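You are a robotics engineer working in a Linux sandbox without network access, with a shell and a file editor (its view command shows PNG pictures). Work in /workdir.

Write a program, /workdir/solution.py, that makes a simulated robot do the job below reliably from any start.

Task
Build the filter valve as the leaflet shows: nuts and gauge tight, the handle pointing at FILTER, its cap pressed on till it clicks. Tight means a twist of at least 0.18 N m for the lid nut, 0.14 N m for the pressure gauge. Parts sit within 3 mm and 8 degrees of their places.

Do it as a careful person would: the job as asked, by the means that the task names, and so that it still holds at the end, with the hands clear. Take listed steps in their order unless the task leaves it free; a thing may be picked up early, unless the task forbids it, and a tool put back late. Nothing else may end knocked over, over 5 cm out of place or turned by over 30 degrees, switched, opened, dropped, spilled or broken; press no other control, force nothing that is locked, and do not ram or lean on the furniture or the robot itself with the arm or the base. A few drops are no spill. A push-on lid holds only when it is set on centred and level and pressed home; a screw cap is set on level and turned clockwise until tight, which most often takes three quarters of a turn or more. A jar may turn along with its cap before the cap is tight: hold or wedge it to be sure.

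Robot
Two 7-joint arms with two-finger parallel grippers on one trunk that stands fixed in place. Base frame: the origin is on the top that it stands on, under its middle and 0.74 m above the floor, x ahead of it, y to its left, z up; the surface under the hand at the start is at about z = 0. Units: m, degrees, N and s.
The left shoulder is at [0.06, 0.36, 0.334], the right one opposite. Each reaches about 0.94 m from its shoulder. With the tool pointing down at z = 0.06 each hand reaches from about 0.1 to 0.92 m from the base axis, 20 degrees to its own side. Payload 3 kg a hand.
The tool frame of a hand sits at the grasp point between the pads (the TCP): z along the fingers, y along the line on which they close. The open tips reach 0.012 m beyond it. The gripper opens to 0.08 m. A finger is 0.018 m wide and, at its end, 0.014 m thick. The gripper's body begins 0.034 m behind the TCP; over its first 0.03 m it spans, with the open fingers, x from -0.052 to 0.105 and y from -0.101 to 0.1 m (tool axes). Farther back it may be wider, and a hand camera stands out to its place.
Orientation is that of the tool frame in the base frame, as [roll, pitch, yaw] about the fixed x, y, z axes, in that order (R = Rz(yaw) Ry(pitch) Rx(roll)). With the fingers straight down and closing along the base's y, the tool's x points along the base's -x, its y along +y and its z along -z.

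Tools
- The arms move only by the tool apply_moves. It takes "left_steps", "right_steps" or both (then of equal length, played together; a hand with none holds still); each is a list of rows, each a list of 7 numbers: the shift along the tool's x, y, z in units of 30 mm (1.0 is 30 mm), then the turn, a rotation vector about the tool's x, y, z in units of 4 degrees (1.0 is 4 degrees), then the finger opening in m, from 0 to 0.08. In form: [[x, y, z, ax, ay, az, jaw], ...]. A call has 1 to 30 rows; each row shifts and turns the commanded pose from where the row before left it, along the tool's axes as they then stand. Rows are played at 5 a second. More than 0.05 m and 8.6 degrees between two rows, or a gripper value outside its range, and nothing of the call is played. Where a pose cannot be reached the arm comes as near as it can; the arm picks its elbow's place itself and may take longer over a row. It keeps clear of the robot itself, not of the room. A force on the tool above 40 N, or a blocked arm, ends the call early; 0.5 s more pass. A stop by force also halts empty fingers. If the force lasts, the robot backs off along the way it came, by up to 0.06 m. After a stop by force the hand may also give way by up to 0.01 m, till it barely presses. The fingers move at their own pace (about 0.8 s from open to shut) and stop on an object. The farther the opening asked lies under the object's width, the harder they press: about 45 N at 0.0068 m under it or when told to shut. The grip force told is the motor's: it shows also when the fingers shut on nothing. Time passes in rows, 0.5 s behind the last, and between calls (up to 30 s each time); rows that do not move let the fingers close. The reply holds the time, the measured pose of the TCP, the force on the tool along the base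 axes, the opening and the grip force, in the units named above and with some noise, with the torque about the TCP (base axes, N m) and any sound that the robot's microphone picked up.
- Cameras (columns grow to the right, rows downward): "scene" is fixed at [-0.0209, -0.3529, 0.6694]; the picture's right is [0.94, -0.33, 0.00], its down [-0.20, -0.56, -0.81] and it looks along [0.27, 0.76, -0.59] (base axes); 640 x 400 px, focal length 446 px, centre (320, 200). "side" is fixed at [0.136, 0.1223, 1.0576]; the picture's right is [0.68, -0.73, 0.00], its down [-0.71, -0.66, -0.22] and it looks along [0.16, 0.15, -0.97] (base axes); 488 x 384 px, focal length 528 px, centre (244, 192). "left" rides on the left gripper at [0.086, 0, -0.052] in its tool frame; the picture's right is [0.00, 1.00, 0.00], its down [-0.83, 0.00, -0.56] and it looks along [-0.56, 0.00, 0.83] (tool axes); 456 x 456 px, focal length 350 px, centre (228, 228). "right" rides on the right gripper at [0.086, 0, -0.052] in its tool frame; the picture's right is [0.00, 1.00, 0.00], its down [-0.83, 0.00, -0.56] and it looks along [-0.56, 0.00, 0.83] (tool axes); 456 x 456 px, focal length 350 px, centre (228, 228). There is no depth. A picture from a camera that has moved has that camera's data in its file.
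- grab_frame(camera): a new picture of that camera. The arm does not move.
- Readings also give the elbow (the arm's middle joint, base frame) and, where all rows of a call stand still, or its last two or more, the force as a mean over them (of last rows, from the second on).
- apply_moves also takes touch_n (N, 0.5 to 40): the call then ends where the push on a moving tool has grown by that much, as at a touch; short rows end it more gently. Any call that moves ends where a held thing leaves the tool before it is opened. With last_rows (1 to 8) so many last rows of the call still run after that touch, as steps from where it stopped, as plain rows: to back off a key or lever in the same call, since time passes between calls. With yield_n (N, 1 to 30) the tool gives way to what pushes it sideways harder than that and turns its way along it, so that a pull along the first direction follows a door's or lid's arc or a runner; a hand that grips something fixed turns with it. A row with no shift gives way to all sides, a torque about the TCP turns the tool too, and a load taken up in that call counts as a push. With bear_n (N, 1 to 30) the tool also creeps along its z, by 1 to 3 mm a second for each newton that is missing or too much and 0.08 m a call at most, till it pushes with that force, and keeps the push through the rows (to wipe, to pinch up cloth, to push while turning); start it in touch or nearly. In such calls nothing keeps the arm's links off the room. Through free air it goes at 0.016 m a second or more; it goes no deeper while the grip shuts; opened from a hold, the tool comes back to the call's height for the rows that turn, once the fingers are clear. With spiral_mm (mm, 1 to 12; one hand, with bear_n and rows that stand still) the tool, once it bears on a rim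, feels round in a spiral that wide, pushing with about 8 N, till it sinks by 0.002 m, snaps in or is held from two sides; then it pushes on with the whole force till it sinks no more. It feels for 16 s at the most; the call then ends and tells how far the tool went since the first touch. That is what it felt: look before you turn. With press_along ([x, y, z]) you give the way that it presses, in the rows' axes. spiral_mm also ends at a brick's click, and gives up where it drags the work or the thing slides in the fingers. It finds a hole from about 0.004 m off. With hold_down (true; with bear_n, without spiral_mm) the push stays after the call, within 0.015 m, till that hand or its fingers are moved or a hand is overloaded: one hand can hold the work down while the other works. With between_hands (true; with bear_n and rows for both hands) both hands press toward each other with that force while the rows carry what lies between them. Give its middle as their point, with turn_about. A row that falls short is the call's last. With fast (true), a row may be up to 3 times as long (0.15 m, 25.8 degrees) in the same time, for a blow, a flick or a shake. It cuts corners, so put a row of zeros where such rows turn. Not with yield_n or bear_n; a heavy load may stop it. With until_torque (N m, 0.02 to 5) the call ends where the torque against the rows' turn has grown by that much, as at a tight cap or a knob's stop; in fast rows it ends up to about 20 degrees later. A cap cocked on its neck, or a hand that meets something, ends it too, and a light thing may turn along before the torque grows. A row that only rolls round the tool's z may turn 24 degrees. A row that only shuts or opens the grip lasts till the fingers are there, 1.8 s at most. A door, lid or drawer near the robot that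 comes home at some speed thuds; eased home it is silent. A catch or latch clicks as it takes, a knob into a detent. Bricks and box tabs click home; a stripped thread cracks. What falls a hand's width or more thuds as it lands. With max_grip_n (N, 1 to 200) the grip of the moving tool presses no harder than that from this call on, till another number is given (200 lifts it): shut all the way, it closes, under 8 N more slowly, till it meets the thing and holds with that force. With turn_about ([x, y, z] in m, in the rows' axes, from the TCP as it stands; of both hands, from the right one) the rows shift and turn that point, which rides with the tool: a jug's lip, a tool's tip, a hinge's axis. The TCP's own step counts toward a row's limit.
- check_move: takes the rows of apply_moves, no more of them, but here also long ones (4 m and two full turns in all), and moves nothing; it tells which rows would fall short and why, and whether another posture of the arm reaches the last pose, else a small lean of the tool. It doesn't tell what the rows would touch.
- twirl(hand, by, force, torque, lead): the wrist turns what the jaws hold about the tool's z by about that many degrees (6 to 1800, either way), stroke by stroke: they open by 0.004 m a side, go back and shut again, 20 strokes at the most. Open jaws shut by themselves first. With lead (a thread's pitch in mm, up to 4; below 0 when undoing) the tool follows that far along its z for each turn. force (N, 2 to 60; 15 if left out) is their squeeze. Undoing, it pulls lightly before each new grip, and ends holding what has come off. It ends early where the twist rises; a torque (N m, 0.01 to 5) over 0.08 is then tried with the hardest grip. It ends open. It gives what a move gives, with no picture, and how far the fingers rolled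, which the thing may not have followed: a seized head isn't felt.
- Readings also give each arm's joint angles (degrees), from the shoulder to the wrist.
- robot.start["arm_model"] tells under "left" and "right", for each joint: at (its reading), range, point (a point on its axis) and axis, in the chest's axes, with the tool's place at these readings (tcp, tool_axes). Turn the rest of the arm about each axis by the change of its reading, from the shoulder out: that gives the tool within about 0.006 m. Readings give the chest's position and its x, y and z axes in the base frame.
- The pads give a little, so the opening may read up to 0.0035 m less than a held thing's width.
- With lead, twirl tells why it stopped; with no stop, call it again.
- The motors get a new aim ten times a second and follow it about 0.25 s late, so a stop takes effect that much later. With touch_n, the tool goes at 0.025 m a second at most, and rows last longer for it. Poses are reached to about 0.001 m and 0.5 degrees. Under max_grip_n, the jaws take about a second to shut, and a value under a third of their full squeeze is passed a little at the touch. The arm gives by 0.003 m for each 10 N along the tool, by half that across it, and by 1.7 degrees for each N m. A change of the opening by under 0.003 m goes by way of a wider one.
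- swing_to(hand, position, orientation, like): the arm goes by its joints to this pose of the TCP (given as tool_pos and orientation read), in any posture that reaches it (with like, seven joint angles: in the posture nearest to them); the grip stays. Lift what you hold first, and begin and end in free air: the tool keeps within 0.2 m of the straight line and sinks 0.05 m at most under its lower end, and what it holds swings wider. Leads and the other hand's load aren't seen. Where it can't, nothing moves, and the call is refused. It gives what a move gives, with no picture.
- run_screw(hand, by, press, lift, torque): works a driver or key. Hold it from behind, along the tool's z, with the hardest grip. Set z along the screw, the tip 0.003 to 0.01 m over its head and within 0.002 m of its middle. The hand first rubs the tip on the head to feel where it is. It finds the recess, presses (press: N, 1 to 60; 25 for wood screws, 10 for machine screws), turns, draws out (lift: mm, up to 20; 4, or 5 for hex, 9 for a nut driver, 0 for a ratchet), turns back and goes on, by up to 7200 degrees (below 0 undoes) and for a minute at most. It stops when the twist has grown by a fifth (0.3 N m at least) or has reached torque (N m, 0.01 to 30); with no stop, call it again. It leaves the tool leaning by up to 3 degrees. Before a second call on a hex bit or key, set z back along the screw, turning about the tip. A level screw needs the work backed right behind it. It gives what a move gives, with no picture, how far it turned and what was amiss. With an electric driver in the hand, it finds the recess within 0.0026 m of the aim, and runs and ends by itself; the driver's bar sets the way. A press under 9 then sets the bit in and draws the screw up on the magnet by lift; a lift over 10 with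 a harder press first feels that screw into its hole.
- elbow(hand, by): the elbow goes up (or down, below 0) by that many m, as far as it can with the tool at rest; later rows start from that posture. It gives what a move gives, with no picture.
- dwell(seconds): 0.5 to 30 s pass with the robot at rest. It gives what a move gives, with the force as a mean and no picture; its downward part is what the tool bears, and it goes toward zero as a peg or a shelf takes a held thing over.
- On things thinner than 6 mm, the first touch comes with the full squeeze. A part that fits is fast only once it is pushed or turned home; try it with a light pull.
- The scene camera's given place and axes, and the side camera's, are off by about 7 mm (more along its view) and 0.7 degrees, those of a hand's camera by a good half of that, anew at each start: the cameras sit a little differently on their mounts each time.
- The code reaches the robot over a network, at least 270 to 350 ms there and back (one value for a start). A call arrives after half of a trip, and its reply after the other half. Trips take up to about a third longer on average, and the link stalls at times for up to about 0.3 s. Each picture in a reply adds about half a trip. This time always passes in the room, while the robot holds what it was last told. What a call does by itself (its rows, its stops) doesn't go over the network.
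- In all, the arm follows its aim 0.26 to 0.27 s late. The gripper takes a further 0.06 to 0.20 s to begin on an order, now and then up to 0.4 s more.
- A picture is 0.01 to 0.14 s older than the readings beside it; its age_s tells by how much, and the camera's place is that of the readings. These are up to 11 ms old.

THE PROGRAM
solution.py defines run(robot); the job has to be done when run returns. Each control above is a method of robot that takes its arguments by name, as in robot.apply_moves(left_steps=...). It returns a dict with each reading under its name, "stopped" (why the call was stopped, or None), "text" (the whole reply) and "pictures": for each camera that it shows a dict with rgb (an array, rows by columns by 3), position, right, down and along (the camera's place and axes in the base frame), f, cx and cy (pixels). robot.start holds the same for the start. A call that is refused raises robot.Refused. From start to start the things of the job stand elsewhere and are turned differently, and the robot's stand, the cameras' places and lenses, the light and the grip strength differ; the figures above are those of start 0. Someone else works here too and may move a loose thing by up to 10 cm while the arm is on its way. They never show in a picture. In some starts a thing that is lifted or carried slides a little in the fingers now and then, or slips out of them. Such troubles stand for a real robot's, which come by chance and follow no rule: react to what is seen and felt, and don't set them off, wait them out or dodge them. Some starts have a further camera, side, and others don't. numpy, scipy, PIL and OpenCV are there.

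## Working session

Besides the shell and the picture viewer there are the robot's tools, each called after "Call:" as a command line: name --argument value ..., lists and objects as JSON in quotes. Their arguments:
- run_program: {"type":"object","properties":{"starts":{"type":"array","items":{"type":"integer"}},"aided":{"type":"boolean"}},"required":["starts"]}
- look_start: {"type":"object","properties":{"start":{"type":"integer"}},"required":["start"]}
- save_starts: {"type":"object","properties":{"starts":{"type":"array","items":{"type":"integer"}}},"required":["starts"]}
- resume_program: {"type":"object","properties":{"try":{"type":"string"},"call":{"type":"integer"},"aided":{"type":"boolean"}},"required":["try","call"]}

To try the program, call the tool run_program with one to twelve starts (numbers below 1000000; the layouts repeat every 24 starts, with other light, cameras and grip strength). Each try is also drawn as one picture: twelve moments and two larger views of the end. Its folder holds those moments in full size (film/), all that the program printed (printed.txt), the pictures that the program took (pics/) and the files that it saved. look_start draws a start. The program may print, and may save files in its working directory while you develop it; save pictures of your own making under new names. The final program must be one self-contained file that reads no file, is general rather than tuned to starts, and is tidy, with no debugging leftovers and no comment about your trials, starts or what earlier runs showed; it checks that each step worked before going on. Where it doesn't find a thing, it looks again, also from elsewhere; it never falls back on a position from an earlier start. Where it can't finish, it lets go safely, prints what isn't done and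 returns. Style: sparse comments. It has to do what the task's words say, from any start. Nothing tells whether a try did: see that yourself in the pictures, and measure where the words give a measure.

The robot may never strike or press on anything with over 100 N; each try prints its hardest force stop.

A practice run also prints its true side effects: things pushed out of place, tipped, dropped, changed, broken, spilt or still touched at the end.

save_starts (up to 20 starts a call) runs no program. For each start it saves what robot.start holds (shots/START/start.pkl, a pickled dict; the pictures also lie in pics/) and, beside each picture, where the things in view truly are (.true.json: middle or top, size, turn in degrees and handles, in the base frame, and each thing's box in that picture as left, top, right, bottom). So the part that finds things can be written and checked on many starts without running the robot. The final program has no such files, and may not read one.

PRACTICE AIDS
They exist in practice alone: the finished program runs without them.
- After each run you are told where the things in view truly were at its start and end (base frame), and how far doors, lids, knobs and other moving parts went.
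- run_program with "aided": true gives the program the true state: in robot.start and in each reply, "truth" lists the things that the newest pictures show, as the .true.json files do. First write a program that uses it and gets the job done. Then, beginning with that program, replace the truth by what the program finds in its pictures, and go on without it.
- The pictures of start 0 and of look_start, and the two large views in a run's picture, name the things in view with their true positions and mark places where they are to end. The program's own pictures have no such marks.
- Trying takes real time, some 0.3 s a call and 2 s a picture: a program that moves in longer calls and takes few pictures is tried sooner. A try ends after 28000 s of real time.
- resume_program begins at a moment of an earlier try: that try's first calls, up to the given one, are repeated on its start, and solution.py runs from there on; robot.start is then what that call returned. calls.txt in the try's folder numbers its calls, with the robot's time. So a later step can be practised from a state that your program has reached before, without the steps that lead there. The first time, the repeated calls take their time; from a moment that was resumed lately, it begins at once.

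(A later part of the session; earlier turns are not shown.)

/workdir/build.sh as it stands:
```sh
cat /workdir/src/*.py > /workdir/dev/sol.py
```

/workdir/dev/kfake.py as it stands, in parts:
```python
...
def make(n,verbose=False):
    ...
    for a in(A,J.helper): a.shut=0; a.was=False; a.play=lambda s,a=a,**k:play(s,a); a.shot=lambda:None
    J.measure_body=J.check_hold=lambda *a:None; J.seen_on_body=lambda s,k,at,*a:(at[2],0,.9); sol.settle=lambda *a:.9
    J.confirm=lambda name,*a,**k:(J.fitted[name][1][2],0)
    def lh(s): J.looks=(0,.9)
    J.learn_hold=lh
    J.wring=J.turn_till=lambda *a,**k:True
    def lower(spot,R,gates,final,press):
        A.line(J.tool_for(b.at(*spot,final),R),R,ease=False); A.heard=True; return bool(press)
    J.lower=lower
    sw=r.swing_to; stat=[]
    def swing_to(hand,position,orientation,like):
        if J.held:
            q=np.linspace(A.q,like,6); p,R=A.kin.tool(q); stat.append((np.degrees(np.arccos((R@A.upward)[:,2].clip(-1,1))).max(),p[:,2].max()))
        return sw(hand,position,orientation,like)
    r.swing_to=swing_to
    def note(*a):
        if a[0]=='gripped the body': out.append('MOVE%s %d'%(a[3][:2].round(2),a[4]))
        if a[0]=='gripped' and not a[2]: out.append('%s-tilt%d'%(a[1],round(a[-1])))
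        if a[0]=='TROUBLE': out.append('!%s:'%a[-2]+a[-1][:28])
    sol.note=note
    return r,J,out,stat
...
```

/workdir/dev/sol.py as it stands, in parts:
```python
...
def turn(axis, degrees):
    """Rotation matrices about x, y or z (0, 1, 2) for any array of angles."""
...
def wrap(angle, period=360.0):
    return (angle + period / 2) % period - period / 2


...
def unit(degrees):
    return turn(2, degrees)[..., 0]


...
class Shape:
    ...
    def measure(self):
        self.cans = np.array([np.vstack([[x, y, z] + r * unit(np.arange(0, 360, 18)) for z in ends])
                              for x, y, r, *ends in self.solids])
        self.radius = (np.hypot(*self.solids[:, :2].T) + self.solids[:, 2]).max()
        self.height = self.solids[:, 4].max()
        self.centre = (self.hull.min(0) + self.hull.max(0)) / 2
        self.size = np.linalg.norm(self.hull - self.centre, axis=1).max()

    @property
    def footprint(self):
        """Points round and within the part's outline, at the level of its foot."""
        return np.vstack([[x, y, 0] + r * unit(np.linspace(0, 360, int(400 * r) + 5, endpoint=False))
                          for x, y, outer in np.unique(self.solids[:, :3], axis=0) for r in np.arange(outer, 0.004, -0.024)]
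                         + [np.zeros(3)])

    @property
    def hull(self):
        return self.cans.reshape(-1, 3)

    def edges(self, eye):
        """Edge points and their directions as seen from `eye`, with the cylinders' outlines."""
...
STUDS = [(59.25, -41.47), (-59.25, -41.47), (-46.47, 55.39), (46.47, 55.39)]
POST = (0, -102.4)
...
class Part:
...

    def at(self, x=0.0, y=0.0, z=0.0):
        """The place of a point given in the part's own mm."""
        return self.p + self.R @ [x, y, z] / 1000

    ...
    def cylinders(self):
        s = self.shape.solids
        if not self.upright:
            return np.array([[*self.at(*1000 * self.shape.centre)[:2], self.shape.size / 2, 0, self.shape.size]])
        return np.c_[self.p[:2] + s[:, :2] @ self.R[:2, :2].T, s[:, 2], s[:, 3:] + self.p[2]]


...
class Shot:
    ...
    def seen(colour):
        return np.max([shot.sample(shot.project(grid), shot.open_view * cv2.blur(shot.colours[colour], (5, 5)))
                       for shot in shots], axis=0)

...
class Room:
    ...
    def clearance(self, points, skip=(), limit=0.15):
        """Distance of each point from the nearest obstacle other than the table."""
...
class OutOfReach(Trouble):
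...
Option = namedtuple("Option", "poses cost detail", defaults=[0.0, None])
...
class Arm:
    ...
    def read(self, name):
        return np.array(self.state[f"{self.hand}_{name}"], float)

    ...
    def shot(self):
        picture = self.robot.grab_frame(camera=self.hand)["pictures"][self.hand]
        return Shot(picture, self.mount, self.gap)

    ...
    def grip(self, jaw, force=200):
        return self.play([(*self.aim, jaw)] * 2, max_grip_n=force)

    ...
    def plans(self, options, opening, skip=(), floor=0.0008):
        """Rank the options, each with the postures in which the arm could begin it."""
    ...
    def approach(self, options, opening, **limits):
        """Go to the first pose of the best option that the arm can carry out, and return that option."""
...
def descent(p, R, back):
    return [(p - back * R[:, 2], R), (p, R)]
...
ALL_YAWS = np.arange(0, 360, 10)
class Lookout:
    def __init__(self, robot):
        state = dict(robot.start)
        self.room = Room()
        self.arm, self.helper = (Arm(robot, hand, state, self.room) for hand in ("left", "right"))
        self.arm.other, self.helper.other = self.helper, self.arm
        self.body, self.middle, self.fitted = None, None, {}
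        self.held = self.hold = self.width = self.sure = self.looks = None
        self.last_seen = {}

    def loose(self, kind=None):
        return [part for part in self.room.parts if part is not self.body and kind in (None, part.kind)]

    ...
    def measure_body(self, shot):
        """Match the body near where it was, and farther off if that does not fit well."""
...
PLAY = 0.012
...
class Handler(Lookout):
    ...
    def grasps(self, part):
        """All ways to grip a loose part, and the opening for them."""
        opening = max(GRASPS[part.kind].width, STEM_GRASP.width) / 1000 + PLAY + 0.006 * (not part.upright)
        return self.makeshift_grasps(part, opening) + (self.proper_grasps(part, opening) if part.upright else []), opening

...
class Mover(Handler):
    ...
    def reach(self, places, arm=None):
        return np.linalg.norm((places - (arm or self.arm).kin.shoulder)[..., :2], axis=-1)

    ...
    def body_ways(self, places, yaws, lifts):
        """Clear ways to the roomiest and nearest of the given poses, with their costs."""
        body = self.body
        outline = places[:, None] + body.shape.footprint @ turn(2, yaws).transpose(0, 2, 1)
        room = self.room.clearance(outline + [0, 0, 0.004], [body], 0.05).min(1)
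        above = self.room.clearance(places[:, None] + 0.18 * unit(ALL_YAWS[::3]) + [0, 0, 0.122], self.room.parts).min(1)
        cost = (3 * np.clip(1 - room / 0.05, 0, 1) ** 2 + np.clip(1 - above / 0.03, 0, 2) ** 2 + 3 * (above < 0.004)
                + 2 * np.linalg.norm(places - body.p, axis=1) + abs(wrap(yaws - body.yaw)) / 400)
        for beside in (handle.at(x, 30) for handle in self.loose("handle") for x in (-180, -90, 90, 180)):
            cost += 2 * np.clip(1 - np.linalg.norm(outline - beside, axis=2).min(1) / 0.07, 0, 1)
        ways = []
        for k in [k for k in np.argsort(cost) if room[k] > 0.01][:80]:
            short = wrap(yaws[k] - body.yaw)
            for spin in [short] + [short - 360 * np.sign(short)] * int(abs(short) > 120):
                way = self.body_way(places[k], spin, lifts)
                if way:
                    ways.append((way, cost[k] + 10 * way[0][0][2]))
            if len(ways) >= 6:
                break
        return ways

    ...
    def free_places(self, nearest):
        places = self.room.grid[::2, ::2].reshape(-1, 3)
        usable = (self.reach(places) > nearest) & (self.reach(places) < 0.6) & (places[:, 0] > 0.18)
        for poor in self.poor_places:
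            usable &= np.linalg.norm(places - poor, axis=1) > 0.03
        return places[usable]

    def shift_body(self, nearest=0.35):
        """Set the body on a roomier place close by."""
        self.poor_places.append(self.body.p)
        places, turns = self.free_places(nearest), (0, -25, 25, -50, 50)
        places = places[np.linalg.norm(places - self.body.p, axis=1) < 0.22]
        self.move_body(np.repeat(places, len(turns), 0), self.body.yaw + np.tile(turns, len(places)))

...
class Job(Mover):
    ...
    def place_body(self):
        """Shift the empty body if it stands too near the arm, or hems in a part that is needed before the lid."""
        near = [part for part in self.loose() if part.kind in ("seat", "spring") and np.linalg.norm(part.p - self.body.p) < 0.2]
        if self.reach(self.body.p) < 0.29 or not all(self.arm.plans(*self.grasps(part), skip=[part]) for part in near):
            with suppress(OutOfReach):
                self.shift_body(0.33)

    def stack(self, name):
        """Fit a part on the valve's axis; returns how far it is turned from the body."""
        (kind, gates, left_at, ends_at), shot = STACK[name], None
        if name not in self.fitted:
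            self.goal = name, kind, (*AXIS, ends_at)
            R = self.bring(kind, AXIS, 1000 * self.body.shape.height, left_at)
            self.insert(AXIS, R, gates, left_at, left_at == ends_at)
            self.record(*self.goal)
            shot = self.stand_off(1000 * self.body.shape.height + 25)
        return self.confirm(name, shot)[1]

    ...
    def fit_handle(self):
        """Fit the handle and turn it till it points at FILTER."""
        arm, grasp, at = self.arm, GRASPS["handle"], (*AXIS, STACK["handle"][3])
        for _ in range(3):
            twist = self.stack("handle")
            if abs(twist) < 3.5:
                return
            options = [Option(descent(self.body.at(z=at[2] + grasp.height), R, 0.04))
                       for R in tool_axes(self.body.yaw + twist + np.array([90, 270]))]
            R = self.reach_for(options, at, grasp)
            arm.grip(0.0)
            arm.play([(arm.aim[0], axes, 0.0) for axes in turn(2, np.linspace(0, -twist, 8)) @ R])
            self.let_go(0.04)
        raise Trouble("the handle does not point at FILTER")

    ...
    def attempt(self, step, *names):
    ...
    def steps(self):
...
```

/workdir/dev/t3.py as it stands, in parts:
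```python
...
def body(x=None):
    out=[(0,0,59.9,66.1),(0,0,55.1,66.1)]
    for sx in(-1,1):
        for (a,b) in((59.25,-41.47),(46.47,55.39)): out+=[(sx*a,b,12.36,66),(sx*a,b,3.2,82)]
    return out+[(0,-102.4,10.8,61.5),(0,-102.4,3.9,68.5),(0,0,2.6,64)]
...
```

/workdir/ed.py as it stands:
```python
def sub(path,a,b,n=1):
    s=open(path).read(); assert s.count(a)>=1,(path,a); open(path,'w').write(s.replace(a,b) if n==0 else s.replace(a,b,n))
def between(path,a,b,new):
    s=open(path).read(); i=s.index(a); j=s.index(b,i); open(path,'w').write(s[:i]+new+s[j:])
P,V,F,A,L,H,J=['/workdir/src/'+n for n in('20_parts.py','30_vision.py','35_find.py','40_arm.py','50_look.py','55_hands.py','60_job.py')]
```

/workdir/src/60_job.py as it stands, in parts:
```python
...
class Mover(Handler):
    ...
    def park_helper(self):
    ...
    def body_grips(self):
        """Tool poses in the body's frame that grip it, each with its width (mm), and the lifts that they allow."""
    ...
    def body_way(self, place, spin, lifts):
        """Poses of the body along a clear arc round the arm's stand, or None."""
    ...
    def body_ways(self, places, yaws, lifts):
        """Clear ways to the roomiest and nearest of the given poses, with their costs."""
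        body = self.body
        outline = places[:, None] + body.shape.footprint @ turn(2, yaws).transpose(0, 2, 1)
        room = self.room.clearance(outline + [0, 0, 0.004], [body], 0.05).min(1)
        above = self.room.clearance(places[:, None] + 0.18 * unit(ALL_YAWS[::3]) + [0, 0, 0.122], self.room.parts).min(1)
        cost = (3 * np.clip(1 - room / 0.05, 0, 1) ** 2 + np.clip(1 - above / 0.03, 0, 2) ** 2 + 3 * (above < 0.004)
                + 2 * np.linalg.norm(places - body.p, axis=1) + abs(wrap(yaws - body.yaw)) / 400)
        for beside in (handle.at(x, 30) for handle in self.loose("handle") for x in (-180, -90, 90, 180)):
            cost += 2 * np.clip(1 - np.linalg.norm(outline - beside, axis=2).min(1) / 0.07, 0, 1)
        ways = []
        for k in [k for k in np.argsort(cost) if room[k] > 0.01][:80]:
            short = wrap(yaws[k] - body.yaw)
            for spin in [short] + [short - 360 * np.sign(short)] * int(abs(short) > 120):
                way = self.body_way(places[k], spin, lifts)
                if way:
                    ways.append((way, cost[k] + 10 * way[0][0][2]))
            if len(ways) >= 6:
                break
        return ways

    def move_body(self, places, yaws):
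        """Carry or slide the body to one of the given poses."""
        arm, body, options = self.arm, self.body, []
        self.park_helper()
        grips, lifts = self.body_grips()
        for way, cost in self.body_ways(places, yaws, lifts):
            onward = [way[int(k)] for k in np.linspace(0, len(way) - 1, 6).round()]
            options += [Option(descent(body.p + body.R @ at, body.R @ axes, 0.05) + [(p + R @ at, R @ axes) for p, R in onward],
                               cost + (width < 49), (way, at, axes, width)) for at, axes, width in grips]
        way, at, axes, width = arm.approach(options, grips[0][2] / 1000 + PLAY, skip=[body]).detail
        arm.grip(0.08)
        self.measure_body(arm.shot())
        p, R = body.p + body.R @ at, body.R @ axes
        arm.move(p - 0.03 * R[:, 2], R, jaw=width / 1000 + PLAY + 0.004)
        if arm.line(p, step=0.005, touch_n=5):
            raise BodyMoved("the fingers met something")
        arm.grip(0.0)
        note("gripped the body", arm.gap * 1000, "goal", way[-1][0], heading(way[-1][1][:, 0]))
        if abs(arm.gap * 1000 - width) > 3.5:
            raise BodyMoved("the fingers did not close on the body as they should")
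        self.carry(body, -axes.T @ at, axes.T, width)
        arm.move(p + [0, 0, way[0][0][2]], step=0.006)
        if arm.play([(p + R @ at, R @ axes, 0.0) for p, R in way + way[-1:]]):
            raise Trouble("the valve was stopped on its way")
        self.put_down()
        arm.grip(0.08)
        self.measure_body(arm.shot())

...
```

```bash
cd /workdir/dev; python - <<'EOF'
s=open('kfake.py').read()
s=s.replace("    J.lower=lower\n","""    J.lower=lower
    hd=J.loose('handle')[0]
    def find(kind,seen):
        assert kind=='handle'; out.append('RAKE%d'%(1000*np.linalg.norm(seen[0]-hd.p))); hd.p=seen[0]; J.room.parts.append(hd)
    J.find=find
""")
open('kfake.py','w').write(s)
EOF
(OMP_NUM_THREADS=1 /usr/bin/time -v python kfake.py 0 2 4 6 9 11 13 > /tmp/k1.txt 2>&1 || OMP_NUM_THREADS=1 python kfake.py 0 2 4 6 9 11 13 > /tmp/k1.txt 2>&1) & OMP_NUM_THREADS=1 python kfake.py 12 16 20 23 17 19 21 > /tmp/k2.txt 2>&1; wait; grep -h "^[0-9]\|Maxim\|Error" /tmp/k1.txt /tmp/k2.txt
```

```text
0 [0.45 0.54] gasket-tilt50 sea:4/30°/24; MOVE[0.38 0.12] -45 MOVE[0.38 0.12] 149 collar-tilt10 RAKE90 swings 173 43s
2 [0.37 0.28] seat-tilt10 sea:8/34°/20; 2:4/41°/35; MOVE[ 0.38 -0.04] -59 MOVE[ 0.38 -0.04] 149 col:4/36°/28; RAKE40 cap-tilt50 swings 170 48s
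4 [0.33 0.62] gasket-tilt10 gas:12/7°/14; rotor-tilt10 sea:4/39°/36; seat-tilt10 sea:10/3°/19; 2:4/43°/26; 4:2/42°/23; MOVE[0.3  0.02] -45 MOVE[0.3  0.04] 165 col:4/44°/28; RAKE89 swings 188 55s
6 [0.44 0.3 ] sea:4/40°/26; sea:4/36°/24; MOVE[0.28 0.02] -14 nut-tilt30 MOVE[ 0.42 -0.06] 119 collar-tilt26 handle-tilt20 cap-tilt20 cap:12/8°/19; swings 181 51s
9 [0.38 0.27] gas:10/11°/14; seat-tilt50 spr:3/51°/31; nut-tilt50 MOVE[0.44 0.23] -45 MOVE[0.42 0.22] 150 !gauge:no way for the arm to get th !gauge:no way for the arm to get th MOVE[0.39 0.23] 149 gau:9/43°/40; MOVE[0.46 0.22] 135 !fit_handle:the handle cannot be reached MOVE[0.39 0.23] 159 !fit_handle:the handle cannot be reached MOVE[0.38 0.2 ] -174 !fit_handle:the handle cannot be reached MOVE[0.36 0.17] -174 !fit_handle:the handle cannot be reached FAILED handle swings 177 57s
11 [0.38 0.27] sea:3/41°/27; seat-tilt10 sea:6/28°/19; nut-tilt20 MOVE[0.33 0.01] -45 MOVE[ 0.33 -0.01] 149 col:4/34°/20; RAKE65 cap-tilt50 swings 160 45s
13 [0.38 0.57] MOVE[0.28 0.65] -115 gasket-tilt10 gas:10/3°/14; rot:10/23°/21; spr:3/49°/28; seat-tilt50 sea:8/45°/18; 2:11/6°/15; MOVE[0.44 0.23] -44 MOVE[0.44 0.23] 135 collar-tilt10 col:12/5°/20; RAKE90 swings 186 55s
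12 [0.33 0.22] MOVE[0.39 0.22] -140 spring-tilt20 seat-tilt50 MOVE[0.41 0.17] -29 MOVE[0.41 0.17] 149 !gauge:no way for the arm to get th !gauge:no way for the arm to get th MOVE[0.39 0.22] 149 !gauge:no way for the arm to get th MOVE[0.38 0.18] -160 gau:13/32°/40; MOVE[0.28 0.02] 149 col:6/48°/32; RAKE39 !fit_handle:the handle cannot be reached MOVE[ 0.26 -0.12] 150 cap:4/30°/24; swings 191 62s
16 [0.35 0.28] gas:10/9°/14; seat-tilt20 2:5/40°/38; MOVE[ 0.36 -0.02] -45 MOVE[ 0.36 -0.02] 135 gauge-tilt20 gau:10/4°/13; collar-tilt20 !fit_handle:the handle cannot be reached MOVE[ 0.36 -0.06] 134 !fit_handle:the handle cannot be reached MOVE[ 0.33 -0.06] 134 RAKE40 swings 185 54s
20 [0.36 0.29] rotor-tilt20 MOVE[0.41 0.17] -29 MOVE[0.39 0.15] 135 gauge-tilt10 col:4/47°/31; !fit_handle:the handle cannot be reached MOVE[0.38 0.18] 134 RAKE90 cap-tilt10 swings 161 50s
23 [0.23 0.16] MOVE[0.3  0.12] 145 gasket-tilt20 gas:13/3°/18; rotor-tilt26 rot:13/3°/20; spring-tilt20 spr:10/4°/22; nut-tilt10 1:17/13°/14; nut-tilt10 MOVE[0.3  0.04] -14 MOVE[0.3  0.04] 134 !fit_handle:the handle cannot be reached MOVE[ 0.25 -0.17] 84 !fit_handle:the handle cannot be reached MOVE[ 0.28 -0.18] 84 !fit_handle:the handle cannot be reached MOVE[ 0.23 -0.14] 59 !fit_handle:the handle cannot be reached FAILED handle swings 189 76s
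17 [0.37 0.59] seat-tilt50 3:13/1°/15; MOVE[0.44 0.23] -45 MOVE[0.36 0.1 ] 149 collar-tilt50 RAKE89 swings 195 50s
19 [0.33 0.52] gas:11/8°/14; rotor-tilt10 rot:16/8°/21; spr:2/38°/22; 2:10/12°/15; nut-tilt10 4:8/45°/34; MOVE[0.3  0.02] -29 MOVE[0.3  0.02] 135 col:4/47°/31; RAKE89 cap-tilt50 cap:13/6°/19; swings 204 62s
21 [0.36 0.68] rotor-tilt10 rot:15/7°/21; sea:4/40°/25; MOVE[0.36 0.1 ] -45 MOVE[0.36 0.1 ] 149 gauge-tilt20 RAKE89 swings 165 46s
```

```bash
cd /workdir; cat > e.py <<'EOF'
from ed import *
between(J,'''        outline = places[:, None] + body.shape.footprint''','''        ways = []''','''        axes = turn(2, yaws).transpose(0, 2, 1)
        outline = places[:, None] + body.shape.footprint @ axes
        room = self.room.clearance(outline + [0, 0, 0.004], [body], 0.05).min(1)
        # The palm sweeps round each stud and the gauge post.
        palm = np.vstack([[x / 1000, y / 1000, 0.122] + 0.105 * unit(ALL_YAWS[::4]) for x, y in STUDS + [POST]])
        above = self.room.clearance(places[:, None] + palm @ axes, self.room.parts).min(1)
        cost = (3 * np.clip(1 - room / 0.05, 0, 1) ** 2 + np.clip(1 - above / 0.03, 0, 2) ** 2 + 3 * (above < 0.004)
                + 2 * np.linalg.norm(places - body.p, axis=1) + abs(wrap(yaws - body.yaw)) / 400)
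        for handle in self.loose("handle") if "lid" in self.fitted else ():
            cost += 6 * np.clip(1 - np.linalg.norm(outline - handle.at(y=30) + [0.06, 0, 0], axis=2).min(1) / 0.17, 0, 1)
''')
sub(J,'''usable &= np.linalg.norm(places - poor, axis=1) > 0.03''','''usable &= np.linalg.norm(places - poor, axis=1) > 0.04''')
sub(J,'''        """Set the body on a roomier place close by."""''','''        """Set the body on a roomier place, close by unless it can be carried by its lid."""''')
sub(J,'''        places = places[np.linalg.norm(places - self.body.p, axis=1) < 0.22]
''','''        places = places[np.linalg.norm(places - self.body.p, axis=1) < (0.6 if "collar" in self.fitted else 0.22)]
''')
EOF
python e.py && sh build.sh; cd dev; OMP_NUM_THREADS=1 python kfake.py 9 23 16 0 1 2 3 4 5 6 7 8 > /tmp/k1.txt 2>&1 & cd /workdir/dev; OMP_NUM_THREADS=1 python kfake.py 12 20 11 10 13 14 15 17 18 19 21 22 > /tmp/k2.txt 2>&1 & sleep 560; ps -o rss,cmd -C python | cut -c1-60; cat /tmp/k1.txt /tmp/k2.txt | sed -E 's/ [a-z0-9]+:[0-9]+\/[0-9]+°\/[0-9]+;//g'
```

```text
  RSS CMD
9 [0.38 0.27] seat-tilt50 nut-tilt50 MOVE[0.44 0.23] -45 MOVE[ 0.41 -0.09] 135 !nut 2:no way for the arm to get th !nut 2:no way for the arm to get th MOVE[ 0.33 -0.15] 109 MOVE[ 0.38 -0.04] 120 !fit_handle:the handle cannot be reached MOVE[ 0.33 -0.17] 119 RAKE89 cap-tilt50 swings 187 60s
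23 [0.23 0.16] MOVE[0.28 0.1 ] -140 gasket-tilt20 rotor-tilt26 spring-tilt30 nut-tilt10 MOVE[0.3  0.04] -14 MOVE[0.3  0.04] 165 gauge-tilt20 !fit_handle:the handle cannot be reached !fit_handle:no way for the arm to get th !fit_handle:no way for the arm to get th !fit_handle:no way for the arm to get th FAILED handle swings 187 84s
16 [0.35 0.28] seat-tilt20 MOVE[0.28 0.02] -29 MOVE[0.28 0.02] 165 gauge-tilt20 RAKE89 handle-tilt30 swings 175 54s
0 [0.45 0.54] gasket-tilt50 MOVE[0.38 0.1 ] -45 MOVE[0.36 0.09] 150 collar-tilt10 RAKE90 swings 182 50s
1 [0.32 0.57] gasket-tilt50 rotor-tilt50 seat-tilt50 nut-tilt10 nut-tilt10 MOVE[0.3  0.04] -45 MOVE[0.3  0.04] 165 RAKE89 swings 217 66s
2 [0.37 0.28] seat-tilt10 MOVE[ 0.41 -0.09] -45 !nut 4:no way for the arm to get th MOVE[ 0.36 -0.1 ] -45 MOVE[0.28 0.02] -15 MOVE[0.28 0.02] 165 RAKE89 handle-tilt30 cap-tilt50 swings 196 59s
3 [0.33 0.62] gasket-tilt10 rotor-tilt10 spring-tilt20 nut-tilt10 MOVE[0.3  0.02] -45 MOVE[0.3  0.04] 165 gauge-tilt26 collar-tilt50 swings 228 62s
4 [0.33 0.62] gasket-tilt10 rotor-tilt10 seat-tilt10 MOVE[0.3  0.02] -45 MOVE[0.3  0.04] 165 RAKE89 swings 188 57s
5 [0.38 0.6 ] spring-tilt50 MOVE[0.39 0.15] -45 MOVE[0.36 0.1 ] 149 gauge-tilt26 collar-tilt10 swings 177 51s
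12 [0.33 0.22] MOVE[0.38 0.2 ] -115 spring-tilt20 seat-tilt50 MOVE[0.28 0.02] -29 MOVE[0.28 0.02] 135 RAKE39 !fit_handle:the handle cannot be reached MOVE[ 0.26 -0.2 ] 109 swings 166 50s
20 [0.36 0.29] rotor-tilt20 MOVE[0.42 0.22] -29 !nut 4:no way for the arm to get th MOVE[0.41 0.28] -79 MOVE[0.28 0.02] -30 MOVE[0.28 0.02] 150 gauge-tilt10 RAKE64 !fit_handle:the handle cannot be reached MOVE[0.38 0.52] 174 cap-tilt10 swings 177 60s
11 [0.38 0.27] seat-tilt10 nut-tilt20 MOVE[0.28 0.02] -29 MOVE[0.28 0.02] 165 RAKE89 cap-tilt50 swings 162 48s
10 [0.38 0.57] spring-tilt50 MOVE[0.39 0.15] -45 MOVE[0.36 0.1 ] 149 gauge-tilt20 collar-tilt10 RAKE89 swings 180 50s
13 [0.38 0.57] MOVE[0.38 0.62] -90 gasket-tilt10 !upper seat:the seat cannot be reached MOVE[0.34 0.65] -90 !upper seat:the seat cannot be reached MOVE[0.31 0.62] -65 seat-tilt50 MOVE[0.42 0.22] -44 MOVE[0.42 0.22] 135 collar-tilt10 RAKE90 swings 167 56s
14 [0.38 0.62] MOVE[0.34 0.65] -90 seat-tilt20 MOVE[0.36 0.1 ] -45 MOVE[0.36 0.1 ] 149 RAKE90 swings 185 53s
15 [0.29 0.62] gasket-tilt10 rotor-tilt0 spring-tilt50 MOVE[0.3  0.02] -45 MOVE[0.3  0.04] 165 RAKE89 swings 211 59s
17 [0.37 0.59] seat-tilt50 MOVE[0.39 0.15] -45 MOVE[0.36 0.1 ] 149 collar-tilt50 RAKE89 swings 186 52s
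18 [0.38 0.57] MOVE[0.33 0.6 ] -90 gasket-tilt50 seat-tilt26 MOVE[0.36 0.1 ] -44 MOVE[0.36 0.07] 149 RAKE90 swings 191 56s
19 [0.33 0.52] rotor-tilt10 nut-tilt10 MOVE[0.31 0.06] -29 MOVE[0.31 0.06] 135 RAKE89 cap-tilt50 swings 201 62s
```

```bash
cd /workdir; pkill -f kfake; cat > e.py <<'EOF'
from ed import *
sub(J,'''if "lid" in self.fitted else ():
            cost += 6''','''if "collar" in self.fitted else ():
            cost += 6''')
EOF
python e.py && sh build.sh; cd dev; cat > t55.py <<'EOF'
from kfake import *
import traceback,pickle
n=int(sys.argv[1]); r,J,out,stat=make(n); sol.TRIES=4
for label,step,*names in J.steps()[1:-2]: J.attempt(step,*names)
print(out); print(J.body.p,J.body.yaw,[(p.kind,p.p.round(2)) for p in J.loose()])
for k in range(3):
    try:
        if k: J.shift_body()
        J.fit_handle(); print('ok'); break
    except Trouble as e: print(traceback.format_exc()[-900:],out[-3:])
EOF
OMP_NUM_THREADS=1 python t55.py 23 & OMP_NUM_THREADS=1 python t55.py 9; wait
```

```text
['seat-tilt50', 'nut-tilt50', 'MOVE[0.44 0.23] -45', 'MOVE[0.36 0.1 ] 135']
[ 0.36   0.104 -0.   ] 134.9999999995869 [('handle', array([0.52, 0.05, 0.  ])), ('cap', array([0.2 , 0.35, 0.  ]))]
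Traceback (most recent call last):
  File "/workdir/dev/t55.py", line 9, in <module>
    J.fit_handle(); print('ok'); break
    ~~~~~~~~~~~~^^
  File "/workdir/dev/sol.py", line 1938, in fit_handle
    twist = self.stack("handle")
  File "/workdir/dev/sol.py", line 1916, in stack
    R = self.bring(kind, AXIS, 1000 * self.body.shape.height, left_at)
  File "/workdir/dev/sol.py", line 1631, in bring
    self.take(kind)
    ~~~~~~~~~^^^^^^
  File "/workdir/dev/sol.py", line 1524, in take
    self.pick_any(kind)
    ~~~~~~~~~~~~~^^^^^^
  File "/workdir/dev/sol.py", line 1513, in pick_any
    raise OutOfReach(f"the {kind} cannot be reached")
sol.OutOfReach: the handle cannot be reached
 ['nut-tilt50', 'MOVE[0.44 0.23] -45', 'MOVE[0.36 0.1 ] 135']
ok
['MOVE[0.28 0.1 ] -140', 'gasket-tilt20', 'rotor-tilt26', 'spring-tilt30', 'nut-tilt10', 'MOVE[0.3  0.04] -14', 'MOVE[0.3  0.04] 165', 'gauge-tilt20']
[ 0.296  0.04  -0.   ] 164.9999999991923 [('handle', array([ 0.41, -0.04,  0.  ])), ('cap', array([ 0.08, -0.12,  0.  ]))]
Traceback (most recent call last):
  File "/workdir/dev/t55.py", line 9, in <module>
    J.fit_handle(); print('ok'); break
    ~~~~~~~~~~~~^^
  File "/workdir/dev/sol.py", line 1938, in fit_handle
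    twist = self.stack("handle")
  File "/workdir/dev/sol.py", line 1916, in stack
    R = self.bring(kind, AXIS, 1000 * self.body.shape.height, left_at)
  File "/workdir/dev/sol.py", line 1631, in bring
    self.take(kind)
    ~~~~~~~~~^^^^^^
  File "/workdir/dev/sol.py", line 1524, in take
    self.pick_any(kind)
    ~~~~~~~~~~~~~^^^^^^
  File "/workdir/dev/sol.py", line 1513, in pick_any
    raise OutOfReach(f"the {kind} cannot be reached")
sol.OutOfReach: the handle cannot be reached
 ['MOVE[0.3  0.04] -14', 'MOVE[0.3  0.04] 165', 'gauge-tilt20']
Traceback (most recent call last):
  File "/workdir/dev/t55.py", line 8, in <module>
    if k: J.shift_body()
          ~~~~~~~~~~~~^^
  File "/workdir/dev/sol.py", line 1837, in shift_body
    self.move_body(np.repeat(places, len(turns), 0), self.body.yaw + np.tile(turns, len(places)))
    ~~~~~~~~~~~~~~^^^^^^^^^^^^^^^^^^^^^^^^^^^^^^^^^^^^^^^^^^^^^^^^^^^^^^^^^^^^^^^^^^^^^^^^^^^^^^^
  File "/workdir/dev/sol.py", line 1806, in move_body
    way, at, axes, width = arm.approach(options, grips[0][2] / 1000 + PLAY, skip=[body]).detail
                           ~~~~~~~~~~~~^^^^^^^^^^^^^^^^^^^^^^^^^^^^^^^^^^^^^^^^^^^^^^^^^
  File "/workdir/dev/sol.py", line 1122, in approach
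    raise OutOfReach("no way for the arm to get there")
sol.OutOfReach: no way for the arm to get there
 ['MOVE[0.3  0.04] -14', 'MOVE[0.3  0.04] 165', 'gauge-tilt20']
Traceback (most recent call last):
  File "/workdir/dev/t55.py", line 8, in <module>
    if k: J.shift_body()
          ~~~~~~~~~~~~^^
  File "/workdir/dev/sol.py", line 1837, in shift_body
    self.move_body(np.repeat(places, len(turns), 0), self.body.yaw + np.tile(turns, len(places)))
    ~~~~~~~~~~~~~~^^^^^^^^^^^^^^^^^^^^^^^^^^^^^^^^^^^^^^^^^^^^^^^^^^^^^^^^^^^^^^^^^^^^^^^^^^^^^^^
  File "/workdir/dev/sol.py", line 1806, in move_body
    way, at, axes, width = arm.approach(options, grips[0][2] / 1000 + PLAY, skip=[body]).detail
                           ~~~~~~~~~~~~^^^^^^^^^^^^^^^^^^^^^^^^^^^^^^^^^^^^^^^^^^^^^^^^^
  File "/workdir/dev/sol.py", line 1122, in approach
    raise OutOfReach("no way for the arm to get there")
sol.OutOfReach: no way for the arm to get there
 ['MOVE[0.3  0.04] -14', 'MOVE[0.3  0.04] 165', 'gauge-tilt20']
```

```bash
cd /workdir; cat > e.py <<'EOF'
from ed import *
sub(J,'"""Clear ways to the roomiest and nearest of the given poses, with their costs."""','"""Clear ways with their costs, region by region, to the roomiest and nearest of the given poses."""')
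between(J,'''        ways = []
        for k in [k for k in np.argsort(cost)''','''        arm.grip(0.08)
        self.measure_body(arm.shot())
        p, R = body.p''','''        order = np.argsort(cost)[np.argsort(np.argsort(cost)).argsort().argsort() * 0 == 0]
''')
between(J,'''        order = np.argsort(cost)[''','''        arm.grip(0.08)
        self.measure_body(arm.shot())
        p, R = body.p''','''        order = np.array([k for k in np.argsort(cost) if room[k] > 0.01], int)
        while len(order):
            near, ways = np.linalg.norm(places[order] - places[order[0]], axis=1) < 0.07, []
            for k in order[near][:40]:
                short = wrap(yaws[k] - body.yaw)
                for spin in [short] + [short - 360 * np.sign(short)] * int(abs(short) > 120):
                    way = len(ways) < 6 and self.body_way(places[k], spin, lifts)
                    if way:
                        ways.append((way, cost[k] + 10 * way[0][0][2]))
            order = order[~near]
            yield ways

    def move_body(self, places, yaws):
        """Carry or slide the body to one of the given poses."""
        arm, body = self.arm, self.body
        self.park_helper()
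        grips, lifts = self.body_grips()
        for ways in self.body_ways(places, yaws, lifts):
            options = []
            for way, cost in ways:
                onward = [way[int(k)] for k in np.linspace(0, len(way) - 1, 6).round()]
                options += [Option(descent(body.p + body.R @ at, body.R @ axes, 0.05) + [(p + R @ at, R @ axes) for p, R in onward],
                                   cost + (width < 49), (way, at, axes, width)) for at, axes, width in grips]
            with suppress(OutOfReach):
                way, at, axes, width = arm.approach(options, grips[0][2] / 1000 + PLAY, skip=[body]).detail
                break
        else:
            raise OutOfReach("there is no way to move the body")
''')
EOF
python e.py && sh build.sh; sed -n 64,112p src/60_job.py; cd dev; OMP_NUM_THREADS=1 timeout 570 python kfake.py 23 9 16 2 6 0 1 3 4 > /tmp/k1.txt 2>&1 & cd /workdir/dev; OMP_NUM_THREADS=1 timeout 570 python kfake.py 12 20 11 13 7 8 21 22 10 > /tmp/k2.txt 2>&1; wait; cat /tmp/k1.txt /tmp/k2.txt | sed -E 's/ [a-z0-9]+:[0-9]+\/[0-9]+°\/[0-9]+;//g'
```

```text
        return None

    def body_ways(self, places, yaws, lifts):
        """Clear ways with their costs, region by region, to the roomiest and nearest of the given poses."""
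        body = self.body
        axes = turn(2, yaws).transpose(0, 2, 1)
        outline = places[:, None] + body.shape.footprint @ axes
        room = self.room.clearance(outline + [0, 0, 0.004], [body], 0.05).min(1)
        # The palm sweeps round each stud and the gauge post.
        palm = np.vstack([[x / 1000, y / 1000, 0.122] + 0.105 * unit(ALL_YAWS[::4]) for x, y in STUDS + [POST]])
        above = self.room.clearance(places[:, None] + palm @ axes, self.room.parts).min(1)
        cost = (3 * np.clip(1 - room / 0.05, 0, 1) ** 2 + np.clip(1 - above / 0.03, 0, 2) ** 2 + 3 * (above < 0.004)
                + 2 * np.linalg.norm(places - body.p, axis=1) + abs(wrap(yaws - body.yaw)) / 400)
        for handle in self.loose("handle") if "collar" in self.fitted else ():
            cost += 6 * np.clip(1 - np.linalg.norm(outline - handle.at(y=30) + [0.06, 0, 0], axis=2).min(1) / 0.17, 0, 1)
        order = np.array([k for k in np.argsort(cost) if room[k] > 0.01], int)
        while len(order):
            near, ways = np.linalg.norm(places[order] - places[order[0]], axis=1) < 0.07, []
            for k in order[near][:40]:
                short = wrap(yaws[k] - body.yaw)
                for spin in [short] + [short - 360 * np.sign(short)] * int(abs(short) > 120):
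                    way = len(ways) < 6 and self.body_way(places[k], spin, lifts)
                    if way:
                        ways.append((way, cost[k] + 10 * way[0][0][2]))
            order = order[~near]
            yield ways

    def move_body(self, places, yaws):
        """Carry or slide the body to one of the given poses."""
        arm, body = self.arm, self.body
        self.park_helper()
        grips, lifts = self.body_grips()
        for ways in self.body_ways(places, yaws, lifts):
            options = []
            for way, cost in ways:
                onward = [way[int(k)] for k in np.linspace(0, len(way) - 1, 6).round()]
                options += [Option(descent(body.p + body.R @ at, body.R @ axes, 0.05) + [(p + R @ at, R @ axes) for p, R in onward],
                                   cost + (width < 49), (way, at, axes, width)) for at, axes, width in grips]
            with suppress(OutOfReach):
                way, at, axes, width = arm.approach(options, grips[0][2] / 1000 + PLAY, skip=[body]).detail
                break
        else:
            raise OutOfReach("there is no way to move the body")
        arm.grip(0.08)
        self.measure_body(arm.shot())
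        p, R = body.p + body.R @ at, body.R @ axes
        arm.move(p - 0.03 * R[:, 2], R, jaw=width / 1000 + PLAY + 0.004)
        if arm.line(p, step=0.005, touch_n=5):
            raise BodyMoved("the fingers met something")
23 [0.23 0.16] MOVE[0.28 0.1 ] -140 gasket-tilt20 rotor-tilt26 spring-tilt30 nut-tilt10 MOVE[0.3  0.04] -14 MOVE[0.3  0.04] 165 gauge-tilt20 !fit_handle:the handle cannot be reached MOVE[0.31 0.1 ] -145 RAKE40 handle-tilt30 swings 205 74s
9 [0.38 0.27] seat-tilt50 nut-tilt50 MOVE[0.44 0.23] -45 MOVE[0.36 0.1 ] 135 !fit_handle:the handle cannot be reached MOVE[ 0.23 -0.14] 134 RAKE89 cap-tilt50 swings 177 55s
16 [0.35 0.28] seat-tilt20 MOVE[0.34 0.09] -45 MOVE[0.34 0.09] 149 gauge-tilt20 !fit_handle:the handle cannot be reached MOVE[ 0.23 -0.09] 149 RAKE89 swings 174 55s
2 [0.37 0.28] seat-tilt10 MOVE[0.38 0.12] -45 MOVE[0.38 0.12] 149 !fit_handle:the handle cannot be reached MOVE[ 0.25 -0.01] 175 RAKE89 cap-tilt50 swings 160 60s
6 [0.44 0.3 ] MOVE[0.28 0.02] -14 nut-tilt30 MOVE[0.28 0.02] 135 collar-tilt20 handle-tilt20 cap-tilt20 swings 187 51s
0 [0.45 0.54] gasket-tilt50 MOVE[0.42 0.17] -45 MOVE[0.41 0.17] 149 collar-tilt10 !fit_handle:the handle cannot be reached MOVE[0.36 0.07] 149 RAKE90 swings 170 52s
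1 [0.32 0.57] gasket-tilt50 rotor-tilt50 seat-tilt50 nut-tilt10 nut-tilt10 MOVE[0.3  0.04] -45 MOVE[0.3  0.04] 165 RAKE89 swings 217 61s
3 [0.33 0.62] gasket-tilt10 rotor-tilt10 spring-tilt20 nut-tilt10 MOVE[0.3  0.02] -45 MOVE[0.3  0.04] 165 gauge-tilt26 collar-tilt50 swings 228 58s
4 [0.33 0.62] gasket-tilt10 rotor-tilt10 seat-tilt10 MOVE[0.3  0.02] -45 MOVE[0.3  0.04] 165 RAKE89 swings 188 53s
12 [0.33 0.22] MOVE[0.38 0.2 ] -115 spring-tilt20 seat-tilt50 MOVE[0.31 0.06] -44 MOVE[0.3  0.04] 165 RAKE39 !fit_handle:the handle cannot be reached MOVE[ 0.26 -0.2 ] -145 swings 170 46s
20 [0.36 0.29] rotor-tilt20 MOVE[0.41 0.18] -29 MOVE[0.36 0.1 ] 135 gauge-tilt10 !fit_handle:the handle cannot be reached MOVE[ 0.2  -0.14] 134 RAKE90 cap-tilt10 swings 153 47s
11 [0.38 0.27] seat-tilt10 nut-tilt20 MOVE[0.36 0.1 ] -45 MOVE[0.36 0.1 ] 149 !fit_handle:the handle cannot be reached MOVE[ 0.25 -0.01] 174 RAKE89 cap-tilt50 swings 156 45s
13 [0.38 0.57] MOVE[0.38 0.62] -90 gasket-tilt10 !upper seat:the seat cannot be reached MOVE[0.34 0.65] -90 !upper seat:the seat cannot be reached MOVE[0.31 0.62] -65 seat-tilt50 MOVE[0.42 0.22] -44 MOVE[0.42 0.22] 150 collar-tilt10 RAKE90 swings 172 62s
7 [0.35 0.6 ] gasket-tilt50 MOVE[0.36 0.1 ] -45 MOVE[0.36 0.1 ] 149 RAKE64 swings 170 51s
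8 [0.38 0.59] rotor-tilt10 MOVE[0.42 0.22] -45 MOVE[0.42 0.22] 149 collar-tilt50 RAKE90 swings 160 51s
21 [0.36 0.68] rotor-tilt10 MOVE[0.36 0.1 ] -45 MOVE[0.36 0.1 ] 149 gauge-tilt20 RAKE89 swings 165 50s
22 [0.32 0.64] gasket-tilt10 rotor-tilt10 spring-tilt50 MOVE[0.3  0.04] -45 MOVE[0.3  0.04] 165 collar-tilt50 RAKE89 swings 204 62s
10 [0.38 0.57] spring-tilt50 MOVE[0.42 0.22] -45 MOVE[0.42 0.22] 149 gauge-tilt20 collar-tilt10 !fit_handle:the handle cannot be reached MOVE[0.38 0.15] 125 RAKE89 swings 167 47s
```

```bash
cd /workdir; cat > e.py <<'EOF'
from ed import *
between(J,'''        for handle in self.loose("handle") if "collar"''','''        order = np.array(''','''        if self.hemmed in self.loose():
            cost += 6 * np.clip(1 - np.linalg.norm(outline - self.hemmed.middle + [0.06, 0, 0], axis=2).min(1) / 0.17, 0, 1)
''')
sub(P,'''    def at(self, x=0.0''','''    @property
    def middle(self):
        return self.p + self.R @ self.shape.centre

    def at(self, x=0.0''')
sub(P,'*self.at(*1000 * self.shape.centre)[:2]','*self.middle[:2]')
sub(H,'''            raise OutOfReach(f"the {kind} cannot be reached")''','''            self.hemmed = part
            raise OutOfReach(f"the {kind} cannot be reached")''')
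sub(L,'self.held = self.hold = self.width = self.sure = self.looks = None','self.held = self.hold = self.width = self.sure = self.looks = self.hemmed = None')
between(J,'''        near = [part for part in self.loose() if part.kind in ("seat"''','''    def stack(self''','''        for _ in range(3):
            near = [part for part in self.loose("seat") + self.loose("spring") if np.linalg.norm(part.p - self.body.p) < 0.2]
            self.hemmed = next((part for part in near if not self.arm.plans(*self.grasps(part), skip=[part])), None)
            if self.hemmed or self.reach(self.body.p) < 0.29:
                with suppress(OutOfReach):
                    self.shift_body(0.33)

''')
EOF
python e.py && sh build.sh; grep -n "\.middle" src/*.py | cut -c1-150; cd dev; OMP_NUM_THREADS=1 timeout 570 python kfake.py 13 23 9 14 > /tmp/k1.txt 2>&1 & cd /workdir/dev; OMP_NUM_THREADS=1 timeout 570 python kfake.py 12 18 20 0 > /tmp/k2.txt 2>&1 & sleep 50; ps aux | grep kfake | awk '{print $6}'; wait; cat /tmp/k1.txt /tmp/k2.txt | sed -E 's/ [a-z0-9]+:[0-9]+\/[0-9]+°\/[0-9]+;//g'; free -m
```

```text
src/20_parts.py:74:        self.middle = (r * unit(self.angles) + (top + pitch * self.angles / 360)[:, None] * [0, 0, 1]) / 1000
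src/20_parts.py:80:        out = np.cross(self.along, eye - self.middle)
src/20_parts.py:85:        return (np.vstack([(self.middle + out)[outer], (self.middle - out)[inner]]),
src/20_parts.py:174:            return np.array([[*self.middle[:2], self.shape.size / 2, 0, self.shape.size]])
src/50_look.py:15:        self.body, self.middle, self.fitted = None, None, {}
src/50_look.py:57:        self.room.parts, self.middle = [self.body], self.body.p
src/50_look.py:94:            part.score /= 1 + (np.linalg.norm(part.p - self.middle) / 0.7) ** 8
src/50_look.py:125:            for place in sorted(places, key=lambda place: np.linalg.norm(place - (last_seen or [self.middle])[0])):
src/60_job.py:78:            cost += 6 * np.clip(1 - np.linalg.norm(outline - self.hemmed.middle + [0.06, 0, 0], axis=2).min(1) / 0.17, 0, 1)
3252
3304
180732
133612
2676
13 [0.38 0.57] MOVE[0.23 0.65] -140 gasket-tilt30 seat-tilt50 MOVE[0.44 0.23] -44 MOVE[0.42 0.22] 149 collar-tilt10 RAKE90 swings 201 61s
23 [0.23 0.16] MOVE[0.28 0.1 ] -140 gasket-tilt20 rotor-tilt26 spring-tilt30 nut-tilt10 MOVE[0.3  0.04] -14 MOVE[0.3  0.04] 165 gauge-tilt20 !fit_handle:the handle cannot be reached MOVE[0.31 0.1 ] -145 RAKE40 handle-tilt30 swings 205 81s
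9 [0.38 0.27] seat-tilt50 nut-tilt50 MOVE[0.44 0.23] -45 MOVE[0.36 0.1 ] 135 !fit_handle:the handle cannot be reached MOVE[ 0.23 -0.14] 134 RAKE89 cap-tilt50 swings 177 59s
14 [0.38 0.62] MOVE[0.28 0.66] -140 seat-tilt10 seat-tilt20 MOVE[0.36 0.1 ] -45 MOVE[0.36 0.1 ] 149 RAKE90 swings 194 59s
12 [0.33 0.22] MOVE[0.38 0.2 ] -115 spring-tilt20 seat-tilt50 MOVE[0.31 0.06] -44 MOVE[0.3  0.04] 165 RAKE39 !fit_handle:the handle cannot be reached MOVE[ 0.26 -0.2 ] -145 swings 170 49s
18 [0.38 0.57] MOVE[0.25 0.63] -90 gasket-tilt50 seat-tilt20 MOVE[0.39 0.15] -45 MOVE[0.39 0.15] 149 !fit_handle:the handle cannot be reached MOVE[0.34 0.07] 149 RAKE90 swings 199 60s
20 [0.36 0.29] rotor-tilt20 MOVE[0.41 0.18] -29 MOVE[0.36 0.1 ] 135 gauge-tilt10 !fit_handle:the handle cannot be reached MOVE[ 0.2  -0.14] 134 RAKE90 cap-tilt10 swings 153 51s
0 [0.45 0.54] gasket-tilt50 MOVE[0.42 0.17] -45 MOVE[0.41 0.17] 149 collar-tilt10 !fit_handle:the handle cannot be reached MOVE[0.36 0.07] 149 RAKE90 swings 170 52s
               total        used        free      shared  buff/cache   available
Mem:            3984         353        3491          13         368        3630
Swap:              0           0           0
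```

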